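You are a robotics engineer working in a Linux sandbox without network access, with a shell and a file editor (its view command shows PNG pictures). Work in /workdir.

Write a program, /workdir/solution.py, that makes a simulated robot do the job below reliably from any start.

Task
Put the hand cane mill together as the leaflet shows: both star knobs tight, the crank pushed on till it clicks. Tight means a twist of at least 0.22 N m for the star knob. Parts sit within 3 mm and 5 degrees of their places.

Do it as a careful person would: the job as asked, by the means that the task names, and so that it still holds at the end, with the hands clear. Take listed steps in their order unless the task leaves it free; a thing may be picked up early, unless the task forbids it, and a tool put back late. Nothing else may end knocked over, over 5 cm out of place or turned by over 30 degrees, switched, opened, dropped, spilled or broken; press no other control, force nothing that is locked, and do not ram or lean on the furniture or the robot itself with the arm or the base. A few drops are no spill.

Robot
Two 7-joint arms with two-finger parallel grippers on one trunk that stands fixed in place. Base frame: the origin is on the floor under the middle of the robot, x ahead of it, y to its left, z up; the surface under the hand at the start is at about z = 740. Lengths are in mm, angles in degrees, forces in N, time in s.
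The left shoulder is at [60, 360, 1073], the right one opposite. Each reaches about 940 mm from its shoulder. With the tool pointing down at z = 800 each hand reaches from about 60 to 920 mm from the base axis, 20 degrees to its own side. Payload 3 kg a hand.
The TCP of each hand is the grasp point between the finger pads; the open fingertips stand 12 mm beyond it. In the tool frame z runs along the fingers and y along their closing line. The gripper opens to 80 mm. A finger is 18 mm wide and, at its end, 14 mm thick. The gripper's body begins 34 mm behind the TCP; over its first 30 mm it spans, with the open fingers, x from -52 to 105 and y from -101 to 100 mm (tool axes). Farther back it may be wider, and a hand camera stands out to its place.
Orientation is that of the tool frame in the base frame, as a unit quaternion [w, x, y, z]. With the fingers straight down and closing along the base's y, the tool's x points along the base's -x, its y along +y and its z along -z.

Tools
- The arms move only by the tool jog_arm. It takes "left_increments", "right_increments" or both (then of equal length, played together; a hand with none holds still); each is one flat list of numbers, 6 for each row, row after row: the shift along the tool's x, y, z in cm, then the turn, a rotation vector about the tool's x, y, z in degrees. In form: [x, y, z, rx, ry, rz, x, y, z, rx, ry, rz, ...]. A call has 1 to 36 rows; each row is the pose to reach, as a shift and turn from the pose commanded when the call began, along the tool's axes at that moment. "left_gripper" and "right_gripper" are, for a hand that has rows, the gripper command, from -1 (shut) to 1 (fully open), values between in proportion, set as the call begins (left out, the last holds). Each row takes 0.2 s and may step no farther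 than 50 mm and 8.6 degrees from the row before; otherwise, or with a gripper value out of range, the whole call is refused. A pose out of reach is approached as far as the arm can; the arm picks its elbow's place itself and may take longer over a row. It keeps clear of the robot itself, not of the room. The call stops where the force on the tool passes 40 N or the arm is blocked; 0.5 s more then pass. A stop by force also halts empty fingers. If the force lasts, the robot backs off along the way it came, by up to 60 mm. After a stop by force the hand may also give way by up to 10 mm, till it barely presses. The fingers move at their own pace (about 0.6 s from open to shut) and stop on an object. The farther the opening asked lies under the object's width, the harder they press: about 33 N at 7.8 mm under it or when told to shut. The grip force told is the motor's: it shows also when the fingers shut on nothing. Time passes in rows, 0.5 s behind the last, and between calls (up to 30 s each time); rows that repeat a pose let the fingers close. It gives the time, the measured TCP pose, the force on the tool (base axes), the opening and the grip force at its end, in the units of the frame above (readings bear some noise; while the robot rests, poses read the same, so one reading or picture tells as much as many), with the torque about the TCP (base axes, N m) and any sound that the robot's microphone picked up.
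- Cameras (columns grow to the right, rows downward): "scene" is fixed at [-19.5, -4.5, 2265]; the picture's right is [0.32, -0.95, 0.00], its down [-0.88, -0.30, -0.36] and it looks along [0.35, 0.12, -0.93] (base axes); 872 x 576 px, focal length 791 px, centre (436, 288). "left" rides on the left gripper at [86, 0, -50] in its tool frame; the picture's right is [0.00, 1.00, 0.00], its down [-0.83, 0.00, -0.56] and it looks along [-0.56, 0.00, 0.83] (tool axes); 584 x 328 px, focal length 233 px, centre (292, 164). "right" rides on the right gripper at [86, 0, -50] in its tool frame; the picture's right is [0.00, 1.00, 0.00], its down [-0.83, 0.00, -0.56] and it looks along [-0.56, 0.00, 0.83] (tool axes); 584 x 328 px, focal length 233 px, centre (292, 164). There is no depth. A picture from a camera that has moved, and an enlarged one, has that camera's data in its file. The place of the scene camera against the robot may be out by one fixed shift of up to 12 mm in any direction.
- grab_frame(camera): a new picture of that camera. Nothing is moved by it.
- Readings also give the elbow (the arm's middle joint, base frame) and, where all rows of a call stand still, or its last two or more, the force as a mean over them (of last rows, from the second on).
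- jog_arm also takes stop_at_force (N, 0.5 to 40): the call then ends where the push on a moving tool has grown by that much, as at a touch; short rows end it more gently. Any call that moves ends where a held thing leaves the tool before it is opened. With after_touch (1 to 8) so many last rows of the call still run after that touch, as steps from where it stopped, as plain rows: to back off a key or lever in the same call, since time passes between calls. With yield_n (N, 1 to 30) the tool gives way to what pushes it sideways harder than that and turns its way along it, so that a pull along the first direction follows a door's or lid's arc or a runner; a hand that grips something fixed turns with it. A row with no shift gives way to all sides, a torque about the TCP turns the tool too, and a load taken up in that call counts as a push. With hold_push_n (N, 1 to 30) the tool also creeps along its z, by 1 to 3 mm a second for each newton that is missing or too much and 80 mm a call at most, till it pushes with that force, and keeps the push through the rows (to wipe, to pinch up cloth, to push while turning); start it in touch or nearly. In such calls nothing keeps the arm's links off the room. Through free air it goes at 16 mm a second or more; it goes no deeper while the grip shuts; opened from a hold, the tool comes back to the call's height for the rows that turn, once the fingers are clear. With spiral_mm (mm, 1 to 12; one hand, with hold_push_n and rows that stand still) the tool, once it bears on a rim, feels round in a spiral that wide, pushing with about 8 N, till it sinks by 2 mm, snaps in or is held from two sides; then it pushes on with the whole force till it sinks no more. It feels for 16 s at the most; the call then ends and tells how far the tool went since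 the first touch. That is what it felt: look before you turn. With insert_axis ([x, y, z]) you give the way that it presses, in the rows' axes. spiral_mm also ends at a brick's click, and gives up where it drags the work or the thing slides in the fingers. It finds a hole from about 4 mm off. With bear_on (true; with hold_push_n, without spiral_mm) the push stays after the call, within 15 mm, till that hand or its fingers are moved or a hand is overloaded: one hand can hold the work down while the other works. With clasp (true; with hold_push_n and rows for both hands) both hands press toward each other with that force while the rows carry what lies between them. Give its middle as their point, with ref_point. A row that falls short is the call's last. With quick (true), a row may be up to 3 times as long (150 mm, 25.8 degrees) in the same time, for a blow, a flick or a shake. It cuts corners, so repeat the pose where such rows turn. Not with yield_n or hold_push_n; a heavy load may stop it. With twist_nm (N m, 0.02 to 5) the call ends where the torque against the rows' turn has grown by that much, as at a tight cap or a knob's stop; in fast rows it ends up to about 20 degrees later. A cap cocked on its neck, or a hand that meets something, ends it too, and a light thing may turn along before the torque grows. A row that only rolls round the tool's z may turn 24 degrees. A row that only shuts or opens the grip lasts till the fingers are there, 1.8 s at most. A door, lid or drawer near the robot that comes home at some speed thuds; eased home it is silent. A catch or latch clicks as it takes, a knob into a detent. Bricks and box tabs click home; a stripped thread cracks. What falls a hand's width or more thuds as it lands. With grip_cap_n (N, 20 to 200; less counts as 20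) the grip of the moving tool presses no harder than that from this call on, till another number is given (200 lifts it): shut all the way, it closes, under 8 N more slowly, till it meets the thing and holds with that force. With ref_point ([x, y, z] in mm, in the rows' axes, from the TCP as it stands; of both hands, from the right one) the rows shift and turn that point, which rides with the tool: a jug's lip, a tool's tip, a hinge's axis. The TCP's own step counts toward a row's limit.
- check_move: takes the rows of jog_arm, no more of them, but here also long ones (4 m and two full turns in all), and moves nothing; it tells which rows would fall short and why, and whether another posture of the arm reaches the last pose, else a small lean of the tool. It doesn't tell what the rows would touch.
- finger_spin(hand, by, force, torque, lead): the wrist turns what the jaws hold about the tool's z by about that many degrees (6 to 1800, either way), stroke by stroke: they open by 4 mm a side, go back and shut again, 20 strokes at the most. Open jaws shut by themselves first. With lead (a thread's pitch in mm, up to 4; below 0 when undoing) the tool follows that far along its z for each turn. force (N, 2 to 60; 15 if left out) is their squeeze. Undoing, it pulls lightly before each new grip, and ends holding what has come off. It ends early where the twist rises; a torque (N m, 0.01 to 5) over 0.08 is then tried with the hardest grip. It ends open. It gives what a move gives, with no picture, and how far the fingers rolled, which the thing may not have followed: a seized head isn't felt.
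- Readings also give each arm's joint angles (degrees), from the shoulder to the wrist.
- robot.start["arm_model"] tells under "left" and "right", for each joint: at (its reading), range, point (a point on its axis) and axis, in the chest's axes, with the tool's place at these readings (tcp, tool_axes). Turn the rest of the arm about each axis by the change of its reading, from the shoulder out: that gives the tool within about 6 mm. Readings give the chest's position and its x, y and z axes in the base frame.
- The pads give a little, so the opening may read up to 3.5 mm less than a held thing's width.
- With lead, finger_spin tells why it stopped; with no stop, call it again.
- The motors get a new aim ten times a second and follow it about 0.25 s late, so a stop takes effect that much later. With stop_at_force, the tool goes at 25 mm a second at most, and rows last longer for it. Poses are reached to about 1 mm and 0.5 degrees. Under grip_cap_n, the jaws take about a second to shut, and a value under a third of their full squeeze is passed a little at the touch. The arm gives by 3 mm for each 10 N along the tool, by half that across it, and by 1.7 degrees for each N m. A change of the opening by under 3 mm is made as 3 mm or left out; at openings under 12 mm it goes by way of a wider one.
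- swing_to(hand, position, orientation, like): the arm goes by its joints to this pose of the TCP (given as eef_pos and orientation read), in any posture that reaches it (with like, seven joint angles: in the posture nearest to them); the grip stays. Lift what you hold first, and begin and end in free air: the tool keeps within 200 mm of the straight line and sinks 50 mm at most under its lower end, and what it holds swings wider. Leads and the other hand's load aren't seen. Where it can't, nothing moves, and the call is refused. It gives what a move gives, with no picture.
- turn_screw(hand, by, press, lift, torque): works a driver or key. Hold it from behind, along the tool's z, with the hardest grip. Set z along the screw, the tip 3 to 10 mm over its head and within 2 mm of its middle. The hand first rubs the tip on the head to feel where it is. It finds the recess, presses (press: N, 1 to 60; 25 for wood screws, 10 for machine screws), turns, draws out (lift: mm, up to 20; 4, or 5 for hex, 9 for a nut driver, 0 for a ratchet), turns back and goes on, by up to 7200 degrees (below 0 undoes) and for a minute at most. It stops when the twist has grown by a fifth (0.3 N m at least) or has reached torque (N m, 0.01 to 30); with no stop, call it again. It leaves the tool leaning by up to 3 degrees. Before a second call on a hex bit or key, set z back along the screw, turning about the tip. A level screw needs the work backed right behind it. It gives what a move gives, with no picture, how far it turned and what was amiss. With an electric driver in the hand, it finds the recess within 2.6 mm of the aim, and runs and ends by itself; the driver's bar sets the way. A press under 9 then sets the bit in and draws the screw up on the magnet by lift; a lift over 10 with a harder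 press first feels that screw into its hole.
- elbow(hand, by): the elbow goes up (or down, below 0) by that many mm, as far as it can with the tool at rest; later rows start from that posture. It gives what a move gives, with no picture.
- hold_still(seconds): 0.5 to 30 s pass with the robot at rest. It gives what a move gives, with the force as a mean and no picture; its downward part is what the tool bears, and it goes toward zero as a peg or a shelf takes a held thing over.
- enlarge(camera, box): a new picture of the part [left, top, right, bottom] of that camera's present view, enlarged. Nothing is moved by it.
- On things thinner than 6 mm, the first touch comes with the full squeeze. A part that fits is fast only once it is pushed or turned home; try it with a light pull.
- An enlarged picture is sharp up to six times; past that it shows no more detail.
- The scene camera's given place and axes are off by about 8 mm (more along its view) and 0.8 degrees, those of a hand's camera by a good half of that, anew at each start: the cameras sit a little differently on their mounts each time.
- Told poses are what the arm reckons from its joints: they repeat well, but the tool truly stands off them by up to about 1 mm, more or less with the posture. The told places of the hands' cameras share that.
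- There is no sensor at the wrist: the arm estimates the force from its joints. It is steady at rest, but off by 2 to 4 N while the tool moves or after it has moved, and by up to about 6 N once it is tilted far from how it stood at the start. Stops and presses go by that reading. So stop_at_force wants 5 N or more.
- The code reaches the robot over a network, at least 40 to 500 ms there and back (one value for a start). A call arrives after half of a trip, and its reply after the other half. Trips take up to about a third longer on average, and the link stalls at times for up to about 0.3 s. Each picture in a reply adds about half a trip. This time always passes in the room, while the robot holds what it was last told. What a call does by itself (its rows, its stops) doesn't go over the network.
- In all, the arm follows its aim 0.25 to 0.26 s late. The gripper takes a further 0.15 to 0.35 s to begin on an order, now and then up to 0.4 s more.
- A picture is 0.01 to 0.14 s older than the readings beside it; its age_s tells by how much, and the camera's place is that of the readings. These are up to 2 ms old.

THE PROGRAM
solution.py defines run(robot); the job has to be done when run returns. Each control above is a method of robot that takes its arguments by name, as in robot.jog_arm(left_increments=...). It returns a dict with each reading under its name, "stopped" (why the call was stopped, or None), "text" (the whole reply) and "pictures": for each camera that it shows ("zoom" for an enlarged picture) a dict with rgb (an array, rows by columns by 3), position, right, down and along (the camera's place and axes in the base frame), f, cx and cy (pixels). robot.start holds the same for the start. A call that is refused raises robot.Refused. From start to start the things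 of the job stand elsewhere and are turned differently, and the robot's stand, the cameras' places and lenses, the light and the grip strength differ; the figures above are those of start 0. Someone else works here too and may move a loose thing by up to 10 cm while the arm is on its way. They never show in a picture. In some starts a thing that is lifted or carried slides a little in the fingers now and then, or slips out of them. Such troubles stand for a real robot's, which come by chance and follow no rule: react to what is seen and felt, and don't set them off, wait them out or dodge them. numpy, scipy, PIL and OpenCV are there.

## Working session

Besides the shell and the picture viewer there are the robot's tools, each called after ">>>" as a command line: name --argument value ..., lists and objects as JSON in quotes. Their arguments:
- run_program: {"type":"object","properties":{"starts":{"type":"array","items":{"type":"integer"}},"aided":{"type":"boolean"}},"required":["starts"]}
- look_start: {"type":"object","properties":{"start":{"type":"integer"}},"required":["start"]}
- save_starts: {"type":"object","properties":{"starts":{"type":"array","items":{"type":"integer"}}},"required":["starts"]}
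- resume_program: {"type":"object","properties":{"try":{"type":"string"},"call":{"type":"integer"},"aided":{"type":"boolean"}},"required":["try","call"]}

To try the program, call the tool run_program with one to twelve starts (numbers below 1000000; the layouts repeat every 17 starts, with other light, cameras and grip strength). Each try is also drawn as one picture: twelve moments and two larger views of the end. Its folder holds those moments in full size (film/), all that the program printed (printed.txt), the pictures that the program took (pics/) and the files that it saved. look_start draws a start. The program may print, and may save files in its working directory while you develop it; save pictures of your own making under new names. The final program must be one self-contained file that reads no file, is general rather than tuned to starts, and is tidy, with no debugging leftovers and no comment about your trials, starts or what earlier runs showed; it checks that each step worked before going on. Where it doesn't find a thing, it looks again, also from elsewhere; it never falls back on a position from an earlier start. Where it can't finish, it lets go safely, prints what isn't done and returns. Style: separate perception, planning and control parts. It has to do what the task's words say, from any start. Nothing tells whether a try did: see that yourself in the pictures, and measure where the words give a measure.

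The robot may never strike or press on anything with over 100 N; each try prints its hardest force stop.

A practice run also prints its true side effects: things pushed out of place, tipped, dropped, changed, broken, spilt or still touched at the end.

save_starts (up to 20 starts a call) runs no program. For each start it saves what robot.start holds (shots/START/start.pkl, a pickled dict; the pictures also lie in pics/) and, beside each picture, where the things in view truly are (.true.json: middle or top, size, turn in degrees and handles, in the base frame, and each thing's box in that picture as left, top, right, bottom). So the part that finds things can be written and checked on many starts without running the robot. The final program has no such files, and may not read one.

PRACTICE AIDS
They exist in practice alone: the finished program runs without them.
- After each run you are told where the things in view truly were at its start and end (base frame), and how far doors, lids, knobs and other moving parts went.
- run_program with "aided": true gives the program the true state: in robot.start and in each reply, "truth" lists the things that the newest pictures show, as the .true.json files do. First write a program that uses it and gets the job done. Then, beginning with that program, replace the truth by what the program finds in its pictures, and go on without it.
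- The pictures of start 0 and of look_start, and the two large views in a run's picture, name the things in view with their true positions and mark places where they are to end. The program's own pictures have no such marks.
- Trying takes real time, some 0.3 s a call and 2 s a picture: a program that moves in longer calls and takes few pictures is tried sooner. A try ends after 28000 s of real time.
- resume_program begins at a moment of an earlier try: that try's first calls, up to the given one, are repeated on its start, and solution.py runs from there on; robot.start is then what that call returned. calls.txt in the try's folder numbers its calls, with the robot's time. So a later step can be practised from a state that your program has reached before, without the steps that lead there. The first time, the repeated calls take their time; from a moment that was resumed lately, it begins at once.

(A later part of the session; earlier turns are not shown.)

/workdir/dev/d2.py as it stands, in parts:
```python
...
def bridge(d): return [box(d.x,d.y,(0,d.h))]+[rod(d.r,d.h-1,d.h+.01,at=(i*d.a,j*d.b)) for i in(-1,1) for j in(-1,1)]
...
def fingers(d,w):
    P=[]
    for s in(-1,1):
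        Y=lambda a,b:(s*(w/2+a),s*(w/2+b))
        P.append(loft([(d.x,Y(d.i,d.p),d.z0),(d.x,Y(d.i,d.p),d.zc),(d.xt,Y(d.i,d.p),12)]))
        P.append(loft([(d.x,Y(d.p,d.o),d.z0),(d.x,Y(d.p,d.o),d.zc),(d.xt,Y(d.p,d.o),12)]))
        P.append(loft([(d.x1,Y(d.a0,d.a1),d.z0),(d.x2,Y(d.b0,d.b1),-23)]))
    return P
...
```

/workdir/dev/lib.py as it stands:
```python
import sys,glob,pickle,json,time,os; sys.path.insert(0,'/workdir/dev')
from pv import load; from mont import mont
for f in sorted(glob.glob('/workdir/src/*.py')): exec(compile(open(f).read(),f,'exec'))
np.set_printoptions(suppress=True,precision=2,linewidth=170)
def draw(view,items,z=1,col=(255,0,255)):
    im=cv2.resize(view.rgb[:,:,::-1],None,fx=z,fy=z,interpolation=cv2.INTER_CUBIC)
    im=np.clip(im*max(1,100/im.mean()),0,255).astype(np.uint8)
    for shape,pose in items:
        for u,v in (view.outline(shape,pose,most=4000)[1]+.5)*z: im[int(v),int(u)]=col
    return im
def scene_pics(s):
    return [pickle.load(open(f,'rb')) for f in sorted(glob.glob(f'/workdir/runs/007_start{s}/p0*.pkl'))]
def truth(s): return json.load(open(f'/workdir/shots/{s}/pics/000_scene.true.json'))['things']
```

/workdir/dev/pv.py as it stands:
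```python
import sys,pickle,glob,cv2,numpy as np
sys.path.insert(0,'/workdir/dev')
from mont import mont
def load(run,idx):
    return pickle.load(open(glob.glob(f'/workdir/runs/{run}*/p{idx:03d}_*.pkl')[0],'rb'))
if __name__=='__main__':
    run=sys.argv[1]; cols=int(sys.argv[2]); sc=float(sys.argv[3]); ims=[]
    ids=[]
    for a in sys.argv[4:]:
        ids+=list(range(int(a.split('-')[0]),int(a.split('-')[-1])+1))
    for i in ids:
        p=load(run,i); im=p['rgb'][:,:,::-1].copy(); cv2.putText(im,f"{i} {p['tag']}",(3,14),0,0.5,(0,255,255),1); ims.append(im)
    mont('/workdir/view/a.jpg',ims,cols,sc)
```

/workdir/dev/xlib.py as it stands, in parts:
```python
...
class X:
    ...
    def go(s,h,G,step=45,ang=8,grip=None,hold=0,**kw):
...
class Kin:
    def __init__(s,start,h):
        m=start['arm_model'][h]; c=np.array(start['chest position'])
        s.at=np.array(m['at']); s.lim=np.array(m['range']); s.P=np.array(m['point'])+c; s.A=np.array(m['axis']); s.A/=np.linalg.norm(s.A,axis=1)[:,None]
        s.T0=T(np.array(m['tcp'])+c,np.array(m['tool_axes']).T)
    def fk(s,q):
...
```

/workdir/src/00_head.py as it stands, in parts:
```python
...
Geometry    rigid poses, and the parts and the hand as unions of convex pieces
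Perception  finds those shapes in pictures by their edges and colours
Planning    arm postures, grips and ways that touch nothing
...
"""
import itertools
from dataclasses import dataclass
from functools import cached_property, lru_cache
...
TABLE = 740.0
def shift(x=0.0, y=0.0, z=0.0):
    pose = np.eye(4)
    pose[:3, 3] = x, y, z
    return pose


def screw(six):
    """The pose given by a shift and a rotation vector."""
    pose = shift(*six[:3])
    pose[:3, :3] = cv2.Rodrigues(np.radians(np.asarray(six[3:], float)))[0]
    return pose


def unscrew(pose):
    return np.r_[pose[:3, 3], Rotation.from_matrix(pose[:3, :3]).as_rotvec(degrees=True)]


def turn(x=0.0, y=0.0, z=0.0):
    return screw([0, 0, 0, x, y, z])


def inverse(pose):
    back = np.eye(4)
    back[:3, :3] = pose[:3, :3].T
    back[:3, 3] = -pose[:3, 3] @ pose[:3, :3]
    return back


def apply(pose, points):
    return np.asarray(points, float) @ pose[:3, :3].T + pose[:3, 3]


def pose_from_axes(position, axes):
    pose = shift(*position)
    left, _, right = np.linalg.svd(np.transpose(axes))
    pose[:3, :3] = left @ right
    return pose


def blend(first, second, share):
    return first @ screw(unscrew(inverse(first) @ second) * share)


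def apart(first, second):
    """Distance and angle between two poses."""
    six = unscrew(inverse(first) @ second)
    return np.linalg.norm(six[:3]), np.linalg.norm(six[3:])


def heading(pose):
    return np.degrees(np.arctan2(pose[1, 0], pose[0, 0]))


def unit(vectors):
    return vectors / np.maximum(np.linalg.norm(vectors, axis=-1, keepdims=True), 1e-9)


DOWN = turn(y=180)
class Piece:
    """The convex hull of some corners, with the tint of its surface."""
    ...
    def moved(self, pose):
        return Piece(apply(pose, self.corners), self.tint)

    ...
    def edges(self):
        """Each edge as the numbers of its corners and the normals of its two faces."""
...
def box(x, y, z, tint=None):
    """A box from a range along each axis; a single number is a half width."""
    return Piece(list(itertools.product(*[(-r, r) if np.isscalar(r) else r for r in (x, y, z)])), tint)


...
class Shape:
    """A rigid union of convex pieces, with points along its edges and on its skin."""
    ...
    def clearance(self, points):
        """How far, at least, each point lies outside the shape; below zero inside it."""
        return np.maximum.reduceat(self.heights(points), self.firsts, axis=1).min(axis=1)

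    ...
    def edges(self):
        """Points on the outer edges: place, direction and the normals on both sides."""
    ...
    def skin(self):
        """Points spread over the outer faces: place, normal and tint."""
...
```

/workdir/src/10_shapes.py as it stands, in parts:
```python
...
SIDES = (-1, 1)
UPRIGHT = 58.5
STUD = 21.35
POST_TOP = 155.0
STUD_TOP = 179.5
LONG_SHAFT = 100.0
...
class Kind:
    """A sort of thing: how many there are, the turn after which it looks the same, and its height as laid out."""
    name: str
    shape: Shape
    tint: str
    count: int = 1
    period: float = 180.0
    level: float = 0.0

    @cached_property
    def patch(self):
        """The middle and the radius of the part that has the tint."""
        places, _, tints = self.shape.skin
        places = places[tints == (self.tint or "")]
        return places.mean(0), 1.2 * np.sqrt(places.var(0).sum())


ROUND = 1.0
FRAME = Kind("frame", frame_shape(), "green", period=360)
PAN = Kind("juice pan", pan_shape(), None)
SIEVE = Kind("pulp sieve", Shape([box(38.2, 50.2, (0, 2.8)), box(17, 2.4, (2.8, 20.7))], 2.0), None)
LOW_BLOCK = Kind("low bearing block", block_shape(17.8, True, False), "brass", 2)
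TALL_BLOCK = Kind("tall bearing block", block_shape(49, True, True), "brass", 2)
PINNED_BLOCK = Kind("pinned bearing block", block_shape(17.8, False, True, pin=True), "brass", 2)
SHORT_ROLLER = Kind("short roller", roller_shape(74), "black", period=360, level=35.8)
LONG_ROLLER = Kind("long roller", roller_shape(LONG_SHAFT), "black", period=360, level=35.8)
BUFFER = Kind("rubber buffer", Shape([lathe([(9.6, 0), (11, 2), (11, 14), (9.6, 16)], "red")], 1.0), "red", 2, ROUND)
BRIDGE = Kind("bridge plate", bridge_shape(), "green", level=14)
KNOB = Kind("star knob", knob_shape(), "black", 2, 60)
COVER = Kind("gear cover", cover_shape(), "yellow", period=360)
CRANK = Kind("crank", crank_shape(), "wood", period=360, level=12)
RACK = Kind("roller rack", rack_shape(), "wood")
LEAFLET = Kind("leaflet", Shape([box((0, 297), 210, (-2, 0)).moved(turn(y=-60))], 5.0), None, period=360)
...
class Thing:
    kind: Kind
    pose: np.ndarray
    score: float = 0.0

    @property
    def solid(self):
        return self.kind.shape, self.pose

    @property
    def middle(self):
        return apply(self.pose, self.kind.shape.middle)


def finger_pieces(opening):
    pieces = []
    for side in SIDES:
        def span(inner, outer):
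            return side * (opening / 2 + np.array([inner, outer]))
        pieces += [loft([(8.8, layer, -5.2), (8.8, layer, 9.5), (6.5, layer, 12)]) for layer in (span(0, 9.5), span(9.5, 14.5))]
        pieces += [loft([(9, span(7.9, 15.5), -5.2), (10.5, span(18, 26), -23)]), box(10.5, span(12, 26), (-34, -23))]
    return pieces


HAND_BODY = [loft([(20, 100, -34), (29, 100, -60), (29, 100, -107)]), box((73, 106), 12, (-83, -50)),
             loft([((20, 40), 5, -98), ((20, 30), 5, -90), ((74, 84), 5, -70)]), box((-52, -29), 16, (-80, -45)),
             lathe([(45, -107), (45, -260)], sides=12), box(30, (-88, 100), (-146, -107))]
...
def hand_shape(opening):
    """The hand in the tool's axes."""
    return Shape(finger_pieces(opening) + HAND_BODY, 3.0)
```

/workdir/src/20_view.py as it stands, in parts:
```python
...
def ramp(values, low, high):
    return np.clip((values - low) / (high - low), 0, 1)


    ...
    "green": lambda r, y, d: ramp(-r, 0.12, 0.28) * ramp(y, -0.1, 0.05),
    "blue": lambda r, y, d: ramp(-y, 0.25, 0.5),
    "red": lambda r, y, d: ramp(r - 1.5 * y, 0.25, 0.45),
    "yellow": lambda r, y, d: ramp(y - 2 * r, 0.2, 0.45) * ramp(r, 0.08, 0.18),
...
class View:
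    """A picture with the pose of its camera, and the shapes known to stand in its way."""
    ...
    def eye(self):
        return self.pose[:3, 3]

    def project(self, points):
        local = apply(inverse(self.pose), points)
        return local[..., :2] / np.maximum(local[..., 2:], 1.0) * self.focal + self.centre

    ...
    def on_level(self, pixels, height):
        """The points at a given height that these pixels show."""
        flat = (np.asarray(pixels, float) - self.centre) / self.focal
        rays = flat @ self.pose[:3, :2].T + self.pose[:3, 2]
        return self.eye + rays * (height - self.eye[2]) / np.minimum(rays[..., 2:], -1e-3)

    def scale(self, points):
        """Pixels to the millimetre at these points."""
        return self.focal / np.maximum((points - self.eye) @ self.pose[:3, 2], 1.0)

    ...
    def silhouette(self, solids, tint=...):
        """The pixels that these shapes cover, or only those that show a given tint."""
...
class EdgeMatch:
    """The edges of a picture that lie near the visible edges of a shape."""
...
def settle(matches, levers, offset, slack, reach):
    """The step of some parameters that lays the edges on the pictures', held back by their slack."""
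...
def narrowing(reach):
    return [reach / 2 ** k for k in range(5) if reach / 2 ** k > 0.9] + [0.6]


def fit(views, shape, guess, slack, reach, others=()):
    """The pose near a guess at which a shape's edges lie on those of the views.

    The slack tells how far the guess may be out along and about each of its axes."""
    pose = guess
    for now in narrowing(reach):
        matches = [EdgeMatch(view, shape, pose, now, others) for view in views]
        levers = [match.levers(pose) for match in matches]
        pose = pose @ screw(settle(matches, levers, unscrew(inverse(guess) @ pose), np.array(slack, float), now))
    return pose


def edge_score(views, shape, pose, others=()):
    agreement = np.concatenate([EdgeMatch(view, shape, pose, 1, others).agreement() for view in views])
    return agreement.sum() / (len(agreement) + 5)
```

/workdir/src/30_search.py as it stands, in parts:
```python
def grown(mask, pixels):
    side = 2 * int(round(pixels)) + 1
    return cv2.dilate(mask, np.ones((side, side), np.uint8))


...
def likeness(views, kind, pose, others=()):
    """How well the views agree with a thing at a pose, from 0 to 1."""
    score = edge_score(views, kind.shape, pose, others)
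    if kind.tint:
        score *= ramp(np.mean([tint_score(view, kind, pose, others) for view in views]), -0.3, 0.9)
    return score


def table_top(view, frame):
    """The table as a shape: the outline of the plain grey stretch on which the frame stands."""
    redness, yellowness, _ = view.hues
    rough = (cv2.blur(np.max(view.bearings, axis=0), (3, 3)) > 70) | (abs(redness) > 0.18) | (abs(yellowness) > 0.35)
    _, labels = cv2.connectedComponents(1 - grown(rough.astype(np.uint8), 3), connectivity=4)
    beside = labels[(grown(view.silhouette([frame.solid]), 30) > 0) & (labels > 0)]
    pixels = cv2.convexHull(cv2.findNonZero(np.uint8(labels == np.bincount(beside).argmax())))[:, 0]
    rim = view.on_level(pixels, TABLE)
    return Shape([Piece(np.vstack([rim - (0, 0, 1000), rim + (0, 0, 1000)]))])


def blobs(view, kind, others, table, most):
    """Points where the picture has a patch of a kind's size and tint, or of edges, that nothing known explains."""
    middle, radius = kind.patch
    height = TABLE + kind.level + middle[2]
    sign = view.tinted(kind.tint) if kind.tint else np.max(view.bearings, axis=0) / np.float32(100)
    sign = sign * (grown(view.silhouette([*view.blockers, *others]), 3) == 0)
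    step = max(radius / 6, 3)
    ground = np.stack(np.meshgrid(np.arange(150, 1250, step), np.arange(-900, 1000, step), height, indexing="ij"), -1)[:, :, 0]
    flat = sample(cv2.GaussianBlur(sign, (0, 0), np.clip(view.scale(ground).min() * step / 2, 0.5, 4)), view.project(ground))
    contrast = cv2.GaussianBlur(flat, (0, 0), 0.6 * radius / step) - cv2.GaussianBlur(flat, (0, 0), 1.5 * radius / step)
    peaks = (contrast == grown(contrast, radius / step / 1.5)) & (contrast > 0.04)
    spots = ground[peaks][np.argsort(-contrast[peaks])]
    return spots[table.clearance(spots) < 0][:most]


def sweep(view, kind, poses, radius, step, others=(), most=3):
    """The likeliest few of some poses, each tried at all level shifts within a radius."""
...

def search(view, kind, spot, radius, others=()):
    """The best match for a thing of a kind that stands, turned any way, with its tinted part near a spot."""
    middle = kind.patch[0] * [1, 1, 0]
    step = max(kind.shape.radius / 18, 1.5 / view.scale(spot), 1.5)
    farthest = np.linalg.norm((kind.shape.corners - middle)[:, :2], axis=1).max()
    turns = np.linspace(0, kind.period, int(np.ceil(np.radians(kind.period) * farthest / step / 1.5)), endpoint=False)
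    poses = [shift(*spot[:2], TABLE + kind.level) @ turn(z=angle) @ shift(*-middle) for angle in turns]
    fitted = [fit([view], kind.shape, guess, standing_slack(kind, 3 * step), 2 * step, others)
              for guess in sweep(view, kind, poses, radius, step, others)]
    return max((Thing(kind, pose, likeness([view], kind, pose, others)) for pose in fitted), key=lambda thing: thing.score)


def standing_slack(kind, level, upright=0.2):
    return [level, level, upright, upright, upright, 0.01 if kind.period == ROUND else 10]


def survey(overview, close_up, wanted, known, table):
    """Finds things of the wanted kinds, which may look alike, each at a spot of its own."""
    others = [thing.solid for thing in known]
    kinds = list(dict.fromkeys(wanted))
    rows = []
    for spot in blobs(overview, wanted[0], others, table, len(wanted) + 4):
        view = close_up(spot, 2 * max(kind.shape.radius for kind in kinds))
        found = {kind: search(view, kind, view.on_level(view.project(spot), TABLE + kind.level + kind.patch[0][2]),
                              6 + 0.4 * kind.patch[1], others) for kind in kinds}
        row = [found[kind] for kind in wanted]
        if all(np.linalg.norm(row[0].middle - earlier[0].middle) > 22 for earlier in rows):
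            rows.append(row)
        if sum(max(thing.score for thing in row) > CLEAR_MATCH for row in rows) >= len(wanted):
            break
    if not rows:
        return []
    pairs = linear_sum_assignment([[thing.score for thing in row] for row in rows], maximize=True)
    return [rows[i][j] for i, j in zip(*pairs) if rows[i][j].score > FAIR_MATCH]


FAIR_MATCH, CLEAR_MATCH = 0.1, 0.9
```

```bash
cd /workdir && python3 - <<'E'
s=open('src/10_shapes.py').read()
import re
s=re.sub(r'JUG = .*\nBOWL = .*\n','STAND = Kind("bridge stand", Shape([box(46, 29, (0, 14), "wood")], 3.0), "wood")\n',s)
s=s.replace('''    score: float = 0.0

''','''    score: float = 0.0
    loose: bool = True

''')
s=s.replace('''def finger_pieces(opening):
''','''@lru_cache(maxsize=200)
def fingers_shape(opening):
    """The fingers in the tool's axes."""
''').replace('''box(10.5, span(12, 26), (-34, -23))]
    return pieces''','''box(10.5, span(12, 26), (-34, -23))]
    return Shape(pieces, 1.0)''').replace('''    """The hand in the tool's axes."""
    return Shape(finger_pieces(opening) + HAND_BODY, 3.0)''','''    return Shape(fingers_shape(opening).pieces + HAND_BODY, 3.0)''')
open('src/10_shapes.py','w').write(s)
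s=open('src/00_head.py').read()
s=s.replace('''    @cached_property
    def cloud(self):
        return np.vstack([self.corners, self.edges[0][::2], self.skin[0]])
''','''    @cached_property
    def wires(self):
        return np.vstack([self.corners, self.edges[0]])

    def least_clearance(self, points, enough):
        low, high = self.corners.min(0) - enough, self.corners.max(0) + enough
        near = points[((points > low) & (points < high)).all(axis=1)]
        return min(float(self.clearance(near).min()), enough) if len(near) else enough
''')
s=s.replace("import itertools\nfrom dataclasses import dataclass","import itertools\nfrom dataclasses import dataclass, replace")
open('src/00_head.py','w').write(s)
s=open('src/20_view.py').read()
s=s.replace('''    "blue": lambda r, y, d: ramp(-y, 0.25, 0.5),\n''','')
a=s.index('def fit(views'); b=s.index('def edge_score')
s=s[:a]+'''def fit(views, shape, guess, slack, reach, others=(), axes=None):
    """The pose near a guess at which a shape's edges lie on those of the views.

    The slack tells how far the guess may be out along and about its own axes, or the ones given."""
    first = axes = guess if axes is None else axes
    within = inverse(axes) @ guess
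    for now in narrowing(reach):
        matches = [EdgeMatch(view, shape, axes @ within, now, others) for view in views]
        levers = [match.levers(axes) for match in matches]
        axes = axes @ screw(settle(matches, levers, unscrew(inverse(first) @ axes), np.array(slack, float), now))
    return axes @ within


'''+s[b:]
open('src/20_view.py','w').write(s)
s=open('src/30_search.py').read()
a=s.index('def table_top'); b=s.index('def blobs')
s=s[:a]+'''def plain_stretch(view, frame):
    """The pixels of bare table top: the plain grey stretch on which the frame stands."""
    redness, yellowness, _ = view.hues
    rough = (cv2.blur(np.max(view.bearings, axis=0), (3, 3)) > 70) | (abs(redness) > 0.18) | (abs(yellowness) > 0.35)
    _, labels = cv2.connectedComponents(1 - grown(np.uint8(rough), 3), connectivity=4)
    beside = labels[(grown(view.silhouette([frame.solid]), 30) > 0) & (labels > 0)]
    return np.uint8(labels == np.bincount(beside).argmax())


def hull_pixels(mask):
    return cv2.convexHull(cv2.findNonZero(np.uint8(mask)))[:, 0]


def table_top(view, plain):
    rim = view.on_level(hull_pixels(plain), TABLE)
    return Shape([Piece(np.vstack([rim - (0, 0, 1000), rim + (0, 0, 1000)]))])


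def strangers(view, plain, known):
    """The room that unknown things on the table may take up."""
    rest = cv2.fillConvexPoly(np.zeros_like(plain), hull_pixels(plain), 1)
    rest[(grown(plain, 3) > 0) | (grown(view.silhouette([*view.blockers, *known]), 8) > 0)] = 0
    count, labels = cv2.connectedComponents(cv2.morphologyEx(rest, cv2.MORPH_OPEN, np.ones((19, 19), np.uint8)))
    outlines = [hull_pixels(labels == label) for label in range(1, count)]
    return [(Shape([Piece(np.vstack([view.on_level(outline, TABLE + z) for z in (0, 120)]))], 6.0), np.eye(4))
            for outline in outlines]


'''+s[b:]
a=s.index('def search(view'); b=s.index('def survey')
s=s[:a]+'''def standing_slack(kind, level, upright=0.2):
    return [level, level, upright, upright, upright, 0.01 if kind.period == ROUND else 10]


def search(views, kind, guess, radius, span, others=()):
    """The best match for a thing on the table, within a radius of a guess and a span of turns about the upright."""
    spot = apply(guess, kind.patch[0])
    step = max(kind.shape.radius / 18, 1.5 / views[-1].scale(spot), 1.5)
    farthest = np.linalg.norm((apply(guess, kind.shape.corners) - spot)[:, :2], axis=1).max()
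    count = int(np.radians(span) * farthest / step / 3)
    poses = [shift(*spot) @ turn(z=k * span / (2 * count + 1)) @ shift(*-spot) @ guess for k in range(-count, count + 1)]
    fitted = [fit(views, kind.shape, pose, standing_slack(kind, 3 * step), 2 * step, others, shift(*pose[:3, 3]))
              for pose in sweep(views[-1], kind, poses, radius, step, others)]
    return max((Thing(kind, pose, likeness(views, kind, pose, others)) for pose in fitted), key=lambda thing: thing.score)


def as_laid_out(view, kind, spot):
    """The pose of a thing that stands the right way up, with its tinted part where the view shows a spot."""
    middle = kind.patch[0]
    return shift(*view.on_level(view.project(spot), TABLE + kind.level + middle[2]) - middle)


'''+s[b:]
s=s.replace('''        found = {kind: search(view, kind, view.on_level(view.project(spot), TABLE + kind.level + kind.patch[0][2]),
                              6 + 0.4 * kind.patch[1], others) for kind in kinds}
''','''        found = {kind: search([view], kind, as_laid_out(view, kind, spot), 6 + 0.4 * kind.patch[1], kind.period, others)
                 for kind in kinds}
''').replace("view = close_up(spot,","view = close_up(overview, spot,")
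s=s[:s.index('\n\nFAIR_MATCH, CLEAR_MATCH =')]
s='''

FAIR_MATCH, CLEAR_MATCH = 0.22, 0.4
'''+s
open('src/30_search.py','w').write(s)
E
cat > src/35_scene.py <<'E'


def calibrate(views, frame):
    """A hand camera's error on its mount and the frame's pose, from views of the frame and the fingers."""
    correction, guess = np.eye(4), frame
    slack = np.array([5, 5, 5, 0.6, 0.6, 0.6, 10, 10, 0.3, 0.02, 0.02, 3])
    for reach in (9, 7, 5, 4, 3, 2, 1.5, 1, 0.6):
        matches, levers = [], []
        for view in views:
            view.pose = view.told @ correction
            matches.append(EdgeMatch(view, FRAME.shape, frame, reach))
            levers.append(np.c_[-matches[-1].levers(view.pose), matches[-1].levers(frame)])
            if reach < 3:
                matches.append(EdgeMatch(view, *view.blockers[0], reach))
                levers.append(np.pad(-matches[-1].levers(view.pose), ((0, 0), (0, 6))))
        step = settle(matches, levers, np.r_[unscrew(correction), unscrew(inverse(guess) @ frame)], slack, reach)
        correction, frame = correction @ screw(step[:6]), frame @ screw(step[6:])
    for view in views:
        view.pose = view.told @ correction
    return correction, frame


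def held_pose(views, thing, tool, others):
    """Where a thing is in the fingers: it may have slid along the pads or turned between them."""
    slack = [4, 0.4, 4, 1.5, 6, 0.01 if thing.kind.period == ROUND else 0.7]
    found = []
    for reach in (2, 6):
        pose = fit(views, thing.kind.shape, thing.pose, slack, reach, others, tool)
        found.append(Thing(thing.kind, pose, likeness(views, thing.kind, pose, others)))
    return max(found, key=lambda match: match.score)


class Camera:
    def __init__(self, robot, name):
        self.robot = robot
        self.name = name
        self.correction = np.eye(4)

    def view(self, blockers=()):
        return View(self.robot.grab_frame(camera=self.name)["pictures"][self.name], self.correction, blockers)

    def close_up(self, view, spot, radius):
        """An enlarged view round a spot of the present view, or that view itself if little would be gained."""
        zoom = min(view.size[1] / (2 * radius * view.scale(spot)), 4)
        if zoom < 1.4:
            return view
        half = view.size / zoom / 2
        middle = np.clip(view.project(spot), half, view.size - half)
        reply = self.robot.enlarge(camera=self.name, box=[int(edge) for edge in (*middle - half, *middle + half)])
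        return View(reply["pictures"]["zoom"], self.correction, view.blockers)


# Kinds that look alike go together. The ones that are easiest to tell come first.
FAMILIES = [(COVER,), (BRIDGE,), (LEAFLET,), (BUFFER,), (KNOB,), (LONG_ROLLER, SHORT_ROLLER), (RACK,),
            (PINNED_BLOCK, LOW_BLOCK, TALL_BLOCK), (CRANK,), (SIEVE,), (PAN,)]
WITHIN_REACH = Shape([box((250, 950), 700, 2000)])


class Scene:
    """What is known to stand where on the table, kept up with the scene camera."""

    def __init__(self, robot):
        self.camera = Camera(robot, "scene")
        self.frame = None
        self.table = WITHIN_REACH
        self.things = []
        self.strangers = []

    def solids(self, without=None):
        return [thing.solid for thing in self.things if thing is not without]

    def loose(self, kind):
        return [thing for thing in self.things if thing.loose and thing.kind is kind]

    def missing(self, family):
        return [kind for kind in family for _ in range(kind.count - sum(thing.kind is kind for thing in self.things))]

    def find_frame(self, overview):
        for frame in survey(overview, self.camera.close_up, [FRAME], [], WITHIN_REACH):
            self.frame = replace(frame, loose=False)
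            self.things = [self.frame]
            self.table = table_top(overview, plain_stretch(overview, frame))

    def find_missing(self, overview):
        for family in FAMILIES:
            if self.missing(family):
                self.things += survey(overview, self.camera.close_up, self.missing(family), self.things, self.table)
        if self.missing([STAND]):
            self.things += [Thing(STAND, bridge.pose @ shift(z=-BRIDGE.level)) for bridge in self.loose(BRIDGE)]
        for thing in self.things:
            thing.loose &= thing.kind not in (LEAFLET, RACK, STAND)

    def take_stock(self, arms):
        overview = self.camera.view(arms)
        if self.frame is None:
            self.find_frame(overview)
        if self.frame is not None:
            self.find_missing(overview)
            self.strangers = strangers(overview, plain_stretch(overview, self.frame), self.solids())

    def align(self, frame_pose):
        """Takes out the scene camera's error, given where a hand camera sees the frame."""
        error = frame_pose @ inverse(self.frame.pose)
        view = self.camera.view()
        self.camera.correction = inverse(view.told) @ error @ view.pose
        self.strangers = [(shape, error @ pose) for shape, pose in self.strangers]
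        for thing in self.things:
            thing.pose = error @ thing.pose
E
cat > src/40_steps.py <<'E'


# =============================================================================
# Planning
# =============================================================================


class Setback(Exception):
    """Something did not go as planned; the step may be tried again."""


@dataclass(frozen=True, eq=False)
class Step:
    """A part's seat in the mill's axes, the offsets from it at which the hand stops to look
    on the way in, and how far the part may slide home by itself where the hand can't follow."""
    kind: Kind
    seat: np.ndarray
    stations: tuple
    slide: float = 0.0


def lowered(kind, seat, heights, slide=0.0):
    return Step(kind, seat, tuple((0, 0, height - seat[2, 3]) for height in heights), slide)


def into_slots(kind, level, entry, slide):
    return [lowered(kind, shift(0, side * UPRIGHT, level) @ turn(z=90), (STUD_TOP + 14, entry), slide) for side in SIDES]


LOWER_AXIS, UPPER_AXIS = 69.8, 118.8
LEAFLET_STEPS = [
    lowered(PAN, shift(z=8) @ turn(z=90), (STUD_TOP + 20, 26)),
    lowered(SIEVE, shift(z=21) @ turn(z=90), (STUD_TOP + 20, 40)),
    *into_slots(LOW_BLOCK, 52, POST_TOP + 4, 80),
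    lowered(SHORT_ROLLER, shift(z=LOWER_AXIS), (STUD_TOP + 40, LOWER_AXIS + 28)),
    *into_slots(TALL_BLOCK, LOWER_AXIS, POST_TOP + 4, 30),
    lowered(LONG_ROLLER, shift(z=UPPER_AXIS), (STUD_TOP + 40, UPPER_AXIS + 28)),
    *into_slots(PINNED_BLOCK, UPPER_AXIS, POST_TOP + 4, 20),
    *into_slots(BUFFER, UPPER_AXIS + 17.8, UPPER_AXIS + 35, 4),
    lowered(BRIDGE, shift(z=POST_TOP) @ turn(z=90), (STUD_TOP + 20, STUD_TOP + 4)),
    *[lowered(KNOB, shift(side * STUD, side * UPRIGHT, POST_TOP + 10), (STUD_TOP + 18, STUD_TOP + 4)) for side in SIDES],
    Step(COVER, shift(0, 94, 8) @ turn(z=-90), ((0, 7, 200), (0, 7, 40), (0, 0, 13))),
    Step(CRANK, shift(0, 18 - LONG_SHAFT, UPPER_AXIS), ((0, -40, 0), (0, -23, 0))),
]


@dataclass(frozen=True, eq=False)
class Grip:
    """The tool's pose in a part's axes and the width between the pads. A spare grip serves only to move the part."""
    pose: np.ndarray
    width: float
    spare: bool = False


def from_above(width, point, headings, offsets=(0,), spare=False):
    return [Grip(shift(*point) @ turn(z=angle) @ DOWN @ shift(x=offset), width, spare)
            for angle in headings for offset in offsets]


def block_grips(height, offsets):
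    return (from_above(25, (0, 0, height + 3), [90], offsets)
            + from_above(38, (0, 0, height - 1), [0], (-7, 7), spare=True))


ROLLER_GRIPS = from_above(43.6, (0, 5, 3), [-90]) + from_above(43.6, (0, 10, 3), [90], spare=True)
GRIPS = {
    PAN: from_above(2.5, (0, 53.75, 26.5), [0, 180]) + from_above(2.5, (41.75, 0, 20), [90, -90], spare=True),
    SIEVE: from_above(4.8, (0, 0, 17.5), [0], [5]),
    LOW_BLOCK: block_grips(17.8, (-10, 10)),
    TALL_BLOCK: block_grips(49, (-10, 10)),
    PINNED_BLOCK: block_grips(17.8, [0]),
    SHORT_ROLLER: ROLLER_GRIPS,
    LONG_ROLLER: ROLLER_GRIPS,
    BUFFER: from_above(22, (0, 0, 18), [0]),
    BRIDGE: from_above(58, (0, 0, 13), [0]) + from_above(58, (0, 0, 13), [0], (-30, 30), spare=True),
    KNOB: from_above(32.5, (0, 0, 24), [90]),
    COVER: from_above(72, (-7, 0, 145), [0]) + from_above(72, (0, 0, 140), [180], spare=True),
    CRANK: [Grip(shift(0, -4.9, 5) @ turn(x=25) @ turn(z=-90) @ DOWN, 24)]
    + from_above(7, (55, -20.5, 3), [0, 180], spare=True),
}


def likenesses(kind, pose):
    """The poses in which a thing is just the same as in this one."""
    return [pose @ turn(z=angle) for angle in np.arange(0, 360, max(kind.period, 15))]
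E
cat > src/45_plan.py <<'E'


BALL = unit(np.array([corner for corner in itertools.product((-1, 0, 1), repeat=3) if any(corner)], float))


class Linkage:
    """The joints of one arm."""

    def __init__(self, start, hand):
        model = start["arm_model"][hand]
        chest = pose_from_axes(start["chest position"], start["chest axes"])
        self.zero = np.array(model["at"])
        self.low, self.high = np.transpose(model["range"])
        self.points = apply(chest, model["point"])
        self.axes = unit(np.array(model["axis"]) @ chest[:3, :3].T)
        self.tool = chest @ pose_from_axes(model["tcp"], model["tool_axes"])
        self.shoulder = self.points[0]

    def forward(self, joints):
        """The tool's pose, and a point on each joint's axis and its direction."""
        pose, points, axes = np.eye(4), [], []
        for point, axis, angle in zip(self.points, self.axes, joints - self.zero):
            points.append(apply(pose, point))
            axes.append(pose[:3, :3] @ axis)
            joint = turn(*axis * angle)
            joint[:3, 3] = point - apply(joint, point)
            pose = pose @ joint
        return pose @ self.tool, np.array(points), np.array(axes)

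    def bearing(self, pose):
        """Direction and distance of a pose from the shoulder, seen from above."""
        x, y, _ = pose[:3, 3] - self.shoulder
        return np.degrees(np.arctan2(y, x)), np.hypot(x, y)

    def leanings(self, joints):
        return (2 * joints - self.low - self.high) / (self.high - self.low)

    def strain(self, joints):
        return np.inf if joints is None else 10 * (self.leanings(joints) ** 10).sum() + 20 * self.leanings(joints)[2] ** 2

    def posture(self, goal):
        """Joint angles, with the elbow up, that bring the tool to a pose; None if there are none."""
        joints = np.array([self.bearing(goal)[0] * self.axes[0, 2], 15, 0, 110, 0, 55, 0])
        roll = heading(inverse(self.forward(joints)[0]) @ goal) * np.sign(self.axes[6] @ self.tool[:3, 2])
        middle = (self.low[6] + self.high[6]) / 2
        joints[6] = (roll - middle + 180) % 360 - 180 + middle
        freedom = np.array([1, 1, 0.3, 1, 1, 1, 1])
        for _ in range(25):
            joints = np.clip(joints, self.low + 6, self.high - 6)
            tool, points, axes = self.forward(joints)
            rotation = cv2.Rodrigues(goal[:3, :3] @ tool[:3, :3].T)[0].ravel()
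            error = np.r_[(goal[:3, 3] - tool[:3, 3]) / 300, rotation]
            if np.linalg.norm(error) < 0.005:
                return joints
            jacobian = np.vstack([np.cross(axes, tool[:3, 3] - points).T / 300, axes.T]) * freedom
            step = freedom * (jacobian.T @ np.linalg.solve(jacobian @ jacobian.T + 1e-3 * np.eye(6), error))
            joints = joints + np.degrees(step / max(1, abs(step).max() / 0.5))
        return None

    def solid(self, joints):
        """A generous shape of the arm."""
        points = self.forward(joints)[1][[0, 3, 5, 6]]
        links = zip([self.shoulder - (0, 0, 330), *points], points)
        return Shape([Piece(np.vstack([a + 85 * BALL, b + 85 * BALL])) for a, b in links]), np.eye(4)

    def way_across(self, joints, start, goal):
        """Poses from start to goal on an arc about the shoulder, turning the way that the wrist can."""
        final = self.posture(goal)
        if final is None:
            raise Setback("the place is out of the arm's reach")

        def closing(pose):
            return heading(pose @ turn(z=90))

        headings = np.unwrap([closing(self.forward(between)[0]) for between in np.linspace(joints, final, 9)], period=360)
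        spin = closing(goal) - closing(start)
        spin += 360 * np.round((headings[-1] - headings[0] - spin) / 360)
        first, last = (np.array([*self.bearing(pose), pose[2, 3]]) for pose in (start, goal))
        count = int(max(apart(start, goal)[0] / 36, abs(spin) / 7.5)) + 1
        way = []
        for share in np.linspace(0, 1, count + 1):
            angle, distance, height = first + share * (last - first)
            pose = turn(z=spin * share) @ blend(start, turn(z=-spin) @ goal, share)
            pose[:3, 3] = apply(shift(*self.shoulder[:2]) @ turn(z=angle), (distance, 0, height))
            way.append(pose)
        return way


def room(shape, pose, solids, enough=12.0):
    """The least gap between a shape and some others, counted only up to what is enough."""
    least = enough
    for other, place in solids:
        relative = inverse(pose) @ place
        if shape.clearance(apply(relative, [other.middle]))[0] < other.radius + least:
            least = shape.least_clearance(apply(relative, other.wires), least)
            least = other.least_clearance(apply(inverse(relative), shape.wires), least)
    return least


def at_height(pose, height):
    return shift(z=height - pose[2, 3]) @ pose


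def route(linkage, joints, start, goal, carried, solids):
    """A way up, across and down on which the carried shapes, given in the tool's axes, pass over everything."""
    def clear(pose):
        return all(room(shape, pose @ within, solids, 20) >= 20 for shape, within in carried)

    lowest = max(start[2, 3], goal[2, 3])
    across = linkage.way_across(joints, start, goal)
    for height in lowest + np.arange(0, 450, 30):
        way = [at_height(pose, height) for pose in across]
        if all(clear(pose) for pose in way):
            return [way[0], *way, way[-1], goal]
    raise Setback("there is no free way")


TIGHT = 1.5
HOVER = 65.0


def crowding(opening, tool, solids):
    """The cost of bringing the hand straight down to a pose; infinite where it would touch something."""
    least = 12.0
    for height in (0, 12, 30, 60):
        least = room(hand_shape(opening), shift(z=height) @ tool, solids, least)
        if least < TIGHT:
            return np.inf
    return 24 / least


@dataclass
class Hold:
    """A way for the hand to be at a part: the part's pose, the opening of the free fingers, and the cost."""
    pose: np.ndarray
    opening: float
    cost: float


def openings(grip):
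    return [round(np.clip(grip.width + spare, 13, 80)) for spare in (14, 7)]


def holds(kind, pose, grip, solids, doubtful=()):
    """The ways to take a grip on a part, or let go of it, that touch nothing else."""
    found = []
    for same in likenesses(kind, pose):
        wide, narrow = openings(grip)
        tool = same @ grip.pose
        cost, opening = min((crowding(wide, tool, solids), wide), (crowding(narrow, tool, solids) + 2, narrow))
        if np.isfinite(cost):
            found.append(Hold(same, opening, cost + (12 - room(hand_shape(wide), tool, doubtful)) / 3))
    return found


def seat_holds(step, seat, grip, solids):
    """The ways to let go of a part in its seat, or as near over it as the hand can get."""
    found = []
    for same in likenesses(step.kind, seat):
        opening = openings(grip)[1]
        for height in np.arange(0, step.slide + 1, 2):
            if room(hand_shape(opening), shift(z=height) @ same @ grip.pose, solids, TIGHT) >= TIGHT:
                found.append(Hold(shift(z=height) @ same, opening, height / 2))
                break
    return found


def easiest(linkage, options, grip, lift):
    """The hold that suits an arm best, with the strain of the arm in its cost."""
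    def strained(hold):
        poses = [shift(z=height) @ hold.pose @ grip.pose for height in (0, lift)]
        return replace(hold, cost=hold.cost + sum(linkage.strain(linkage.posture(pose)) for pose in poses))

    return min(map(strained, options), key=lambda hold: hold.cost, default=Hold(np.eye(4), 0, np.inf))


@dataclass
class Transfer:
    """Which hand takes a thing how, and where it lets go."""
    thing: Thing
    hand: str
    grip: Grip
    take: Hold
    leave: Hold

    @property
    def cost(self):
        return self.take.cost + self.leave.cost


def transfers(scene, linkages, thing, grip, leaves):
    takes = holds(thing.kind, thing.pose, grip, scene.solids(thing), scene.strangers) if leaves else []
    options = [Transfer(thing, hand, grip, easiest(linkage, takes, grip, 180), easiest(linkage, leaves, grip, 180))
               for hand, linkage in linkages.items() if takes]
    return [option for option in options if np.isfinite(option.cost)]


def cheapest(options):
    return min(options, key=lambda option: option.cost, default=None)


def plan_step(scene, linkages, step):
    """The best way to bring a part from the table to its seat with one grip; None if there is none."""
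    seat = scene.frame.pose @ step.seat
    return cheapest(option for thing in scene.loose(step.kind) for grip in GRIPS[step.kind] if not grip.spare
                    for option in transfers(scene, linkages, thing, grip, seat_holds(step, seat, grip, scene.solids(thing))))
E
cat > dev/p1.py <<'E'
from lib import *
KINDS={k.name:k for k in globals().values() if isinstance(k,Kind)}
def layout(s):
    sc=Scene(None)
    for n,p in pickle.load(open(f'dev/lay{s}.pkl','rb')):
        if n in KINDS and n!='bridge stand': sc.things.append(Thing(KINDS[n],p,loose=n not in('frame','leaflet','roller rack')))
    sc.frame=sc.things[0]; sc.things.append(Thing(STAND,sc.loose(BRIDGE)[0].pose@shift(z=-14),loose=False))
    sc.table=Shape([box((-320,500),(-670,615),2000).moved(sc.frame.pose)])
    return sc
st=pickle.load(open('shots/0/start.pkl','rb')); L={h:Linkage(st,h) for h in('left','right')}
if __name__=='__main__':
  for s in map(int,sys.argv[1:]):
    sc=layout(s); out=[]; t0=time.time()
    for step in LEAFLET_STEPS:
        p=plan_step(sc,L,step); seat=sc.frame.pose@step.seat
        if p is None: out.append(step.kind.name[:4].upper()+'!!'+('' if any(seat_holds(step,seat,g,sc.solids()) for g in GRIPS[step.kind] if not g.spare) else 'seat')); th=sc.loose(step.kind)[0]
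        else: d=p.leave.pose[2,3]-seat[2,3]; out.append(f"{step.kind.name[:3]}:{p.hand[0]}{p.cost-d/2:.0f}"+(f"/{d:.0f}" if d>1 else '')); th=p.thing
        th.pose=seat; th.loose=False
    print(s,' '.join(out),'%.0fs'%(time.time()-t0))
E
export OMP_NUM_THREADS=1 OPENBLAS_NUM_THREADS=1; python3 dev/p1.py 0 1 2 3 4 5 6 7 8 9 10 11
```

```text
0 jui:r2 pul:l2 low:r2/60 low:r2/60 sho:l2 tal:l2/12 TALL!! lon:l2 pin:l2/16 pin:l2/18 rub:r2 RUBB!! bri:l3 sta:r2 sta:l2 GEAR!! cra:l2 3s
1 jui:r2 pul:l7 low:r3/60 LOW !! sho:l2 tal:l2/12 tal:r2/12 lon:l2 pin:r2/16 PINN!! rub:r2 rub:r14/4 bri:l3 sta:r2 sta:r4 gea:l3 cra:r7 2s
2 jui:r2 pul:l2 low:r2/60 low:l14/60 sho:l2 tal:r2/12 TALL!! lon:l2 pin:l2/16 PINN!! rub:l2 RUBB!! bri:l4 sta:l2 sta:l2 GEAR!! cra:r13 3s
3 jui:r2 pul:l2 low:l2/60 low:l4/60 sho:l2 tal:l2/12 TALL!! lon:l2 pin:r2/16 PINN!! rub:r2 rub:l3/4 bri:l3 sta:l2 sta:l24 GEAR!! CRAN!! 3s
4 jui:r2 pul:l8 low:l2/60 low:r12/60 sho:l2 tal:l2/12 TALL!! lon:l2 pin:r2/16 PINN!! rub:r3 RUBB!! bri:l3 sta:l2 sta:l2 gea:l2 cra:r10 2s
5 jui:r2 pul:l2 low:l2/60 low:l3/60 sho:l2 tal:l2/12 TALL!! lon:l2 pin:r2/16 PINN!! rub:l2 rub:l4/4 bri:l4 sta:l2 STAR!! gea:l2 cra:r9 3s
6 jui:r2 pul:l3 low:r2/60 LOW !! sho:l2 tal:r2/12 tal:r2/12 lon:l2 pin:l2/16 pin:l4/18 rub:r2 rub:r2/4 bri:r4 sta:r2 sta:r2 gea:l9 cra:r13 3s
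7 jui:r2 PULP!! low:l2/60 low:r2/60 SHOR!!seat tal:r2/12 tal:r2/12 lon:l2 pin:r2/16 PINN!! rub:l2 rub:r2/4 bri:l4 sta:l2 sta:r3 gea:l8 cra:r6 3s
8 jui:l2 pul:l2 low:l2/60 LOW !! sho:l2 tal:l2/12 tal:l3/12 lon:l2 pin:r2/16 PINN!! rub:r2 rub:l2/4 bri:l3 sta:r2 STAR!! GEAR!! cra:r14 3s
9 jui:r2 pul:l7 low:l2/60 low:r2/60 sho:l2 tal:r2/12 tal:l2/12 lon:l2 pin:r2/16 PINN!! rub:l2 rub:r2/4 bri:l3 sta:r2 sta:r2 gea:l3 cra:r6 3s
10 jui:r2 pul:l4 low:l2/60 low:r2/60 sho:l2 tal:l2/12 tal:r2/12 lon:l2 pin:r2/16 pin:l2/18 rub:l2 rub:l2/4 bri:l3 sta:r3 STAR!! gea:l3 cra:r8 3s
11 jui:r2 pul:l2 low:r2/60 low:r5/60 sho:l2 tal:l2/12 tal:r2/12 lon:l2 pin:l2/16 pin:r2/18 rub:l2 rub:r2/4 bri:l3 sta:r2 sta:l4 gea:l2 cra:r12 3s
```

```bash
cd /workdir && cat > dev/p2.py <<'E'
from p1 import *
for s in map(int,sys.argv[1:]):
    sc=layout(s)
    for step in LEAFLET_STEPS:
        p=plan_step(sc,L,step); seat=sc.frame.pose@step.seat
        if p is None:
            th=sc.loose(step.kind)[0]; o=[]
            for g in GRIPS[step.kind]:
                t=holds(th.kind,th.pose,g,sc.solids(th)); l=[] if g.spare else seat_holds(step,seat,g,sc.solids(th))
                o.append(f"{len(t)}{''.join(h[0] for h in L if np.isfinite(easiest(L[h],t,g,180).cost))}>{len(l)}{''.join(h[0] for h in L if np.isfinite(easiest(L[h],l,g,180).cost))}")
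            print(s,step.kind.name[:8],th.pose[:2,3].round(),round(heading(th.pose)),seat[:2,3].round(),*o)
        else: th=p.thing
        th.pose=seat; th.loose=False
for x in (300,400,600,800,850,900): print(x,[None if (q:=L['left'].posture(shift(x,360,z)@DOWN)) is None else q.round() for z in (760,950,1100)])
E
export OMP_NUM_THREADS=1 OPENBLAS_NUM_THREADS=1; python3 dev/p2.py 0 1 2 3 4 5 6 7 8 9 10 11
```

```text
0 tall bea [515.  52.] 60 [550. 251.] 0>2lr 0>2lr 1lr>0 1lr>0
0 rubber b [ 761. -278.] 0 [550. 252.] 24r>6l
0 gear cov [388. 407.] 12 [552. 287.] 1>1l 1>0
1 low bear [521.  -3.] 61 [541. 153.] 0>2lr 0>2lr 0>0 0>0
1 pinned b [426. 129.] 11 [542. 154.] 0>2lr 1lr>0 1lr>0
2 tall bea [ 889. -169.] 166 [604. 241.] 2>2l 2>2l 2>0 2>0
2 pinned b [811.   5.] 154 [605. 241.] 2>2l 2>0 2>0
2 rubber b [ 720. -126.] 0 [605. 241.] 24r>6l
2 gear cov [848. 582.] 125 [606. 277.] 1>1l 1>0
3 tall bea [ 712. -231.] 24 [561. 309.] 2r>2l 2r>2l 2r>0 2r>0
3 pinned b [538.  55.] 66 [561. 309.] 0>2l 1lr>0 1lr>0
3 gear cov [801. 627.] 28 [560. 345.] 1>1l 1>0
3 crank [ 624. -109.] 40 [563. 168.] 1r>1l 1lr>0 1lr>0
4 tall bea [556.  30.] 86 [511. 206.] 0>2lr 0>2lr 2lr>0 2lr>0
4 pinned b [576. -23.] 148 [512. 206.] 0>2lr 2lr>0 2lr>0
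4 rubber b [484.  28.] 0 [512. 206.] 0>6lr
5 tall bea [ 862. -307.] 165 [611. 234.] 2r>2l 2r>2l 2r>0 2r>0
5 pinned b [702.  61.] 165 [611. 234.] 0>2l 1lr>0 1lr>0
5 star kno [836. -11.] 27 [632. 235.] 6>6l
6 low bear [ 836. -114.] 106 [596.  94.] 2>2lr 2>2lr 2>0 2>0
7 pulp sie [687. 537.] 109 [576.  67.] 2l>1r
7 short ro [642. 294.] 6 [576.  67.] 1l>0 1l>0
7 pinned b [799.  65.] 168 [574. 125.] 0>2lr 1>0 0>0
8 low bear [652.  33.] 20 [592. 247.] 1r>2l 1r>2l 0>0 0>0
8 pinned b [506.  44.] 44 [592. 247.] 0>2l 1lr>0 1lr>0
8 star kno [567.  82.] 49 [614. 248.] 0>6l
8 gear cov [788. 638.] 158 [591. 283.] 1>1l 1l>0
9 pinned b [ 862. -168.] 4 [586. 126.] 2>2lr 2>0 2>0
10 star kno [ 469. -346.] 16 [577. 249.] 6r>6l
300 [None, None, array([ -0., -62.,  -0., 162.,  -0.,  80.,   0.])]
400 [array([ -0.,  17.,  -0., 163.,  -0.,  -0.,   0.]), array([ -0., -26.,  -0., 165.,  -0.,  41.,   0.]), array([ -0., -39.,  -0., 151.,   0.,  69.,   0.])]
600 [array([ -0.,  32.,  -0., 127.,  -0.,  21.,   0.]), array([ -0.,   8.,  -0., 128.,   0.,  44.,   0.]), array([ -0.,  -3.,  -0., 117.,   0.,  65.,   0.])]
800 [array([-0., 59., -0., 74.,  0., 47.,  0.]), array([-0., 42., -0., 75.,  0., 64.,  0.]), array([-0., 38., -0., 59.,  0., 83.,  0.])]
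850 [array([-0., 73., -0., 46.,  0., 61.,  0.]), array([-0., 57., -0., 48.,  0., 75.,  0.]), None]
900 [None, None, None]
```

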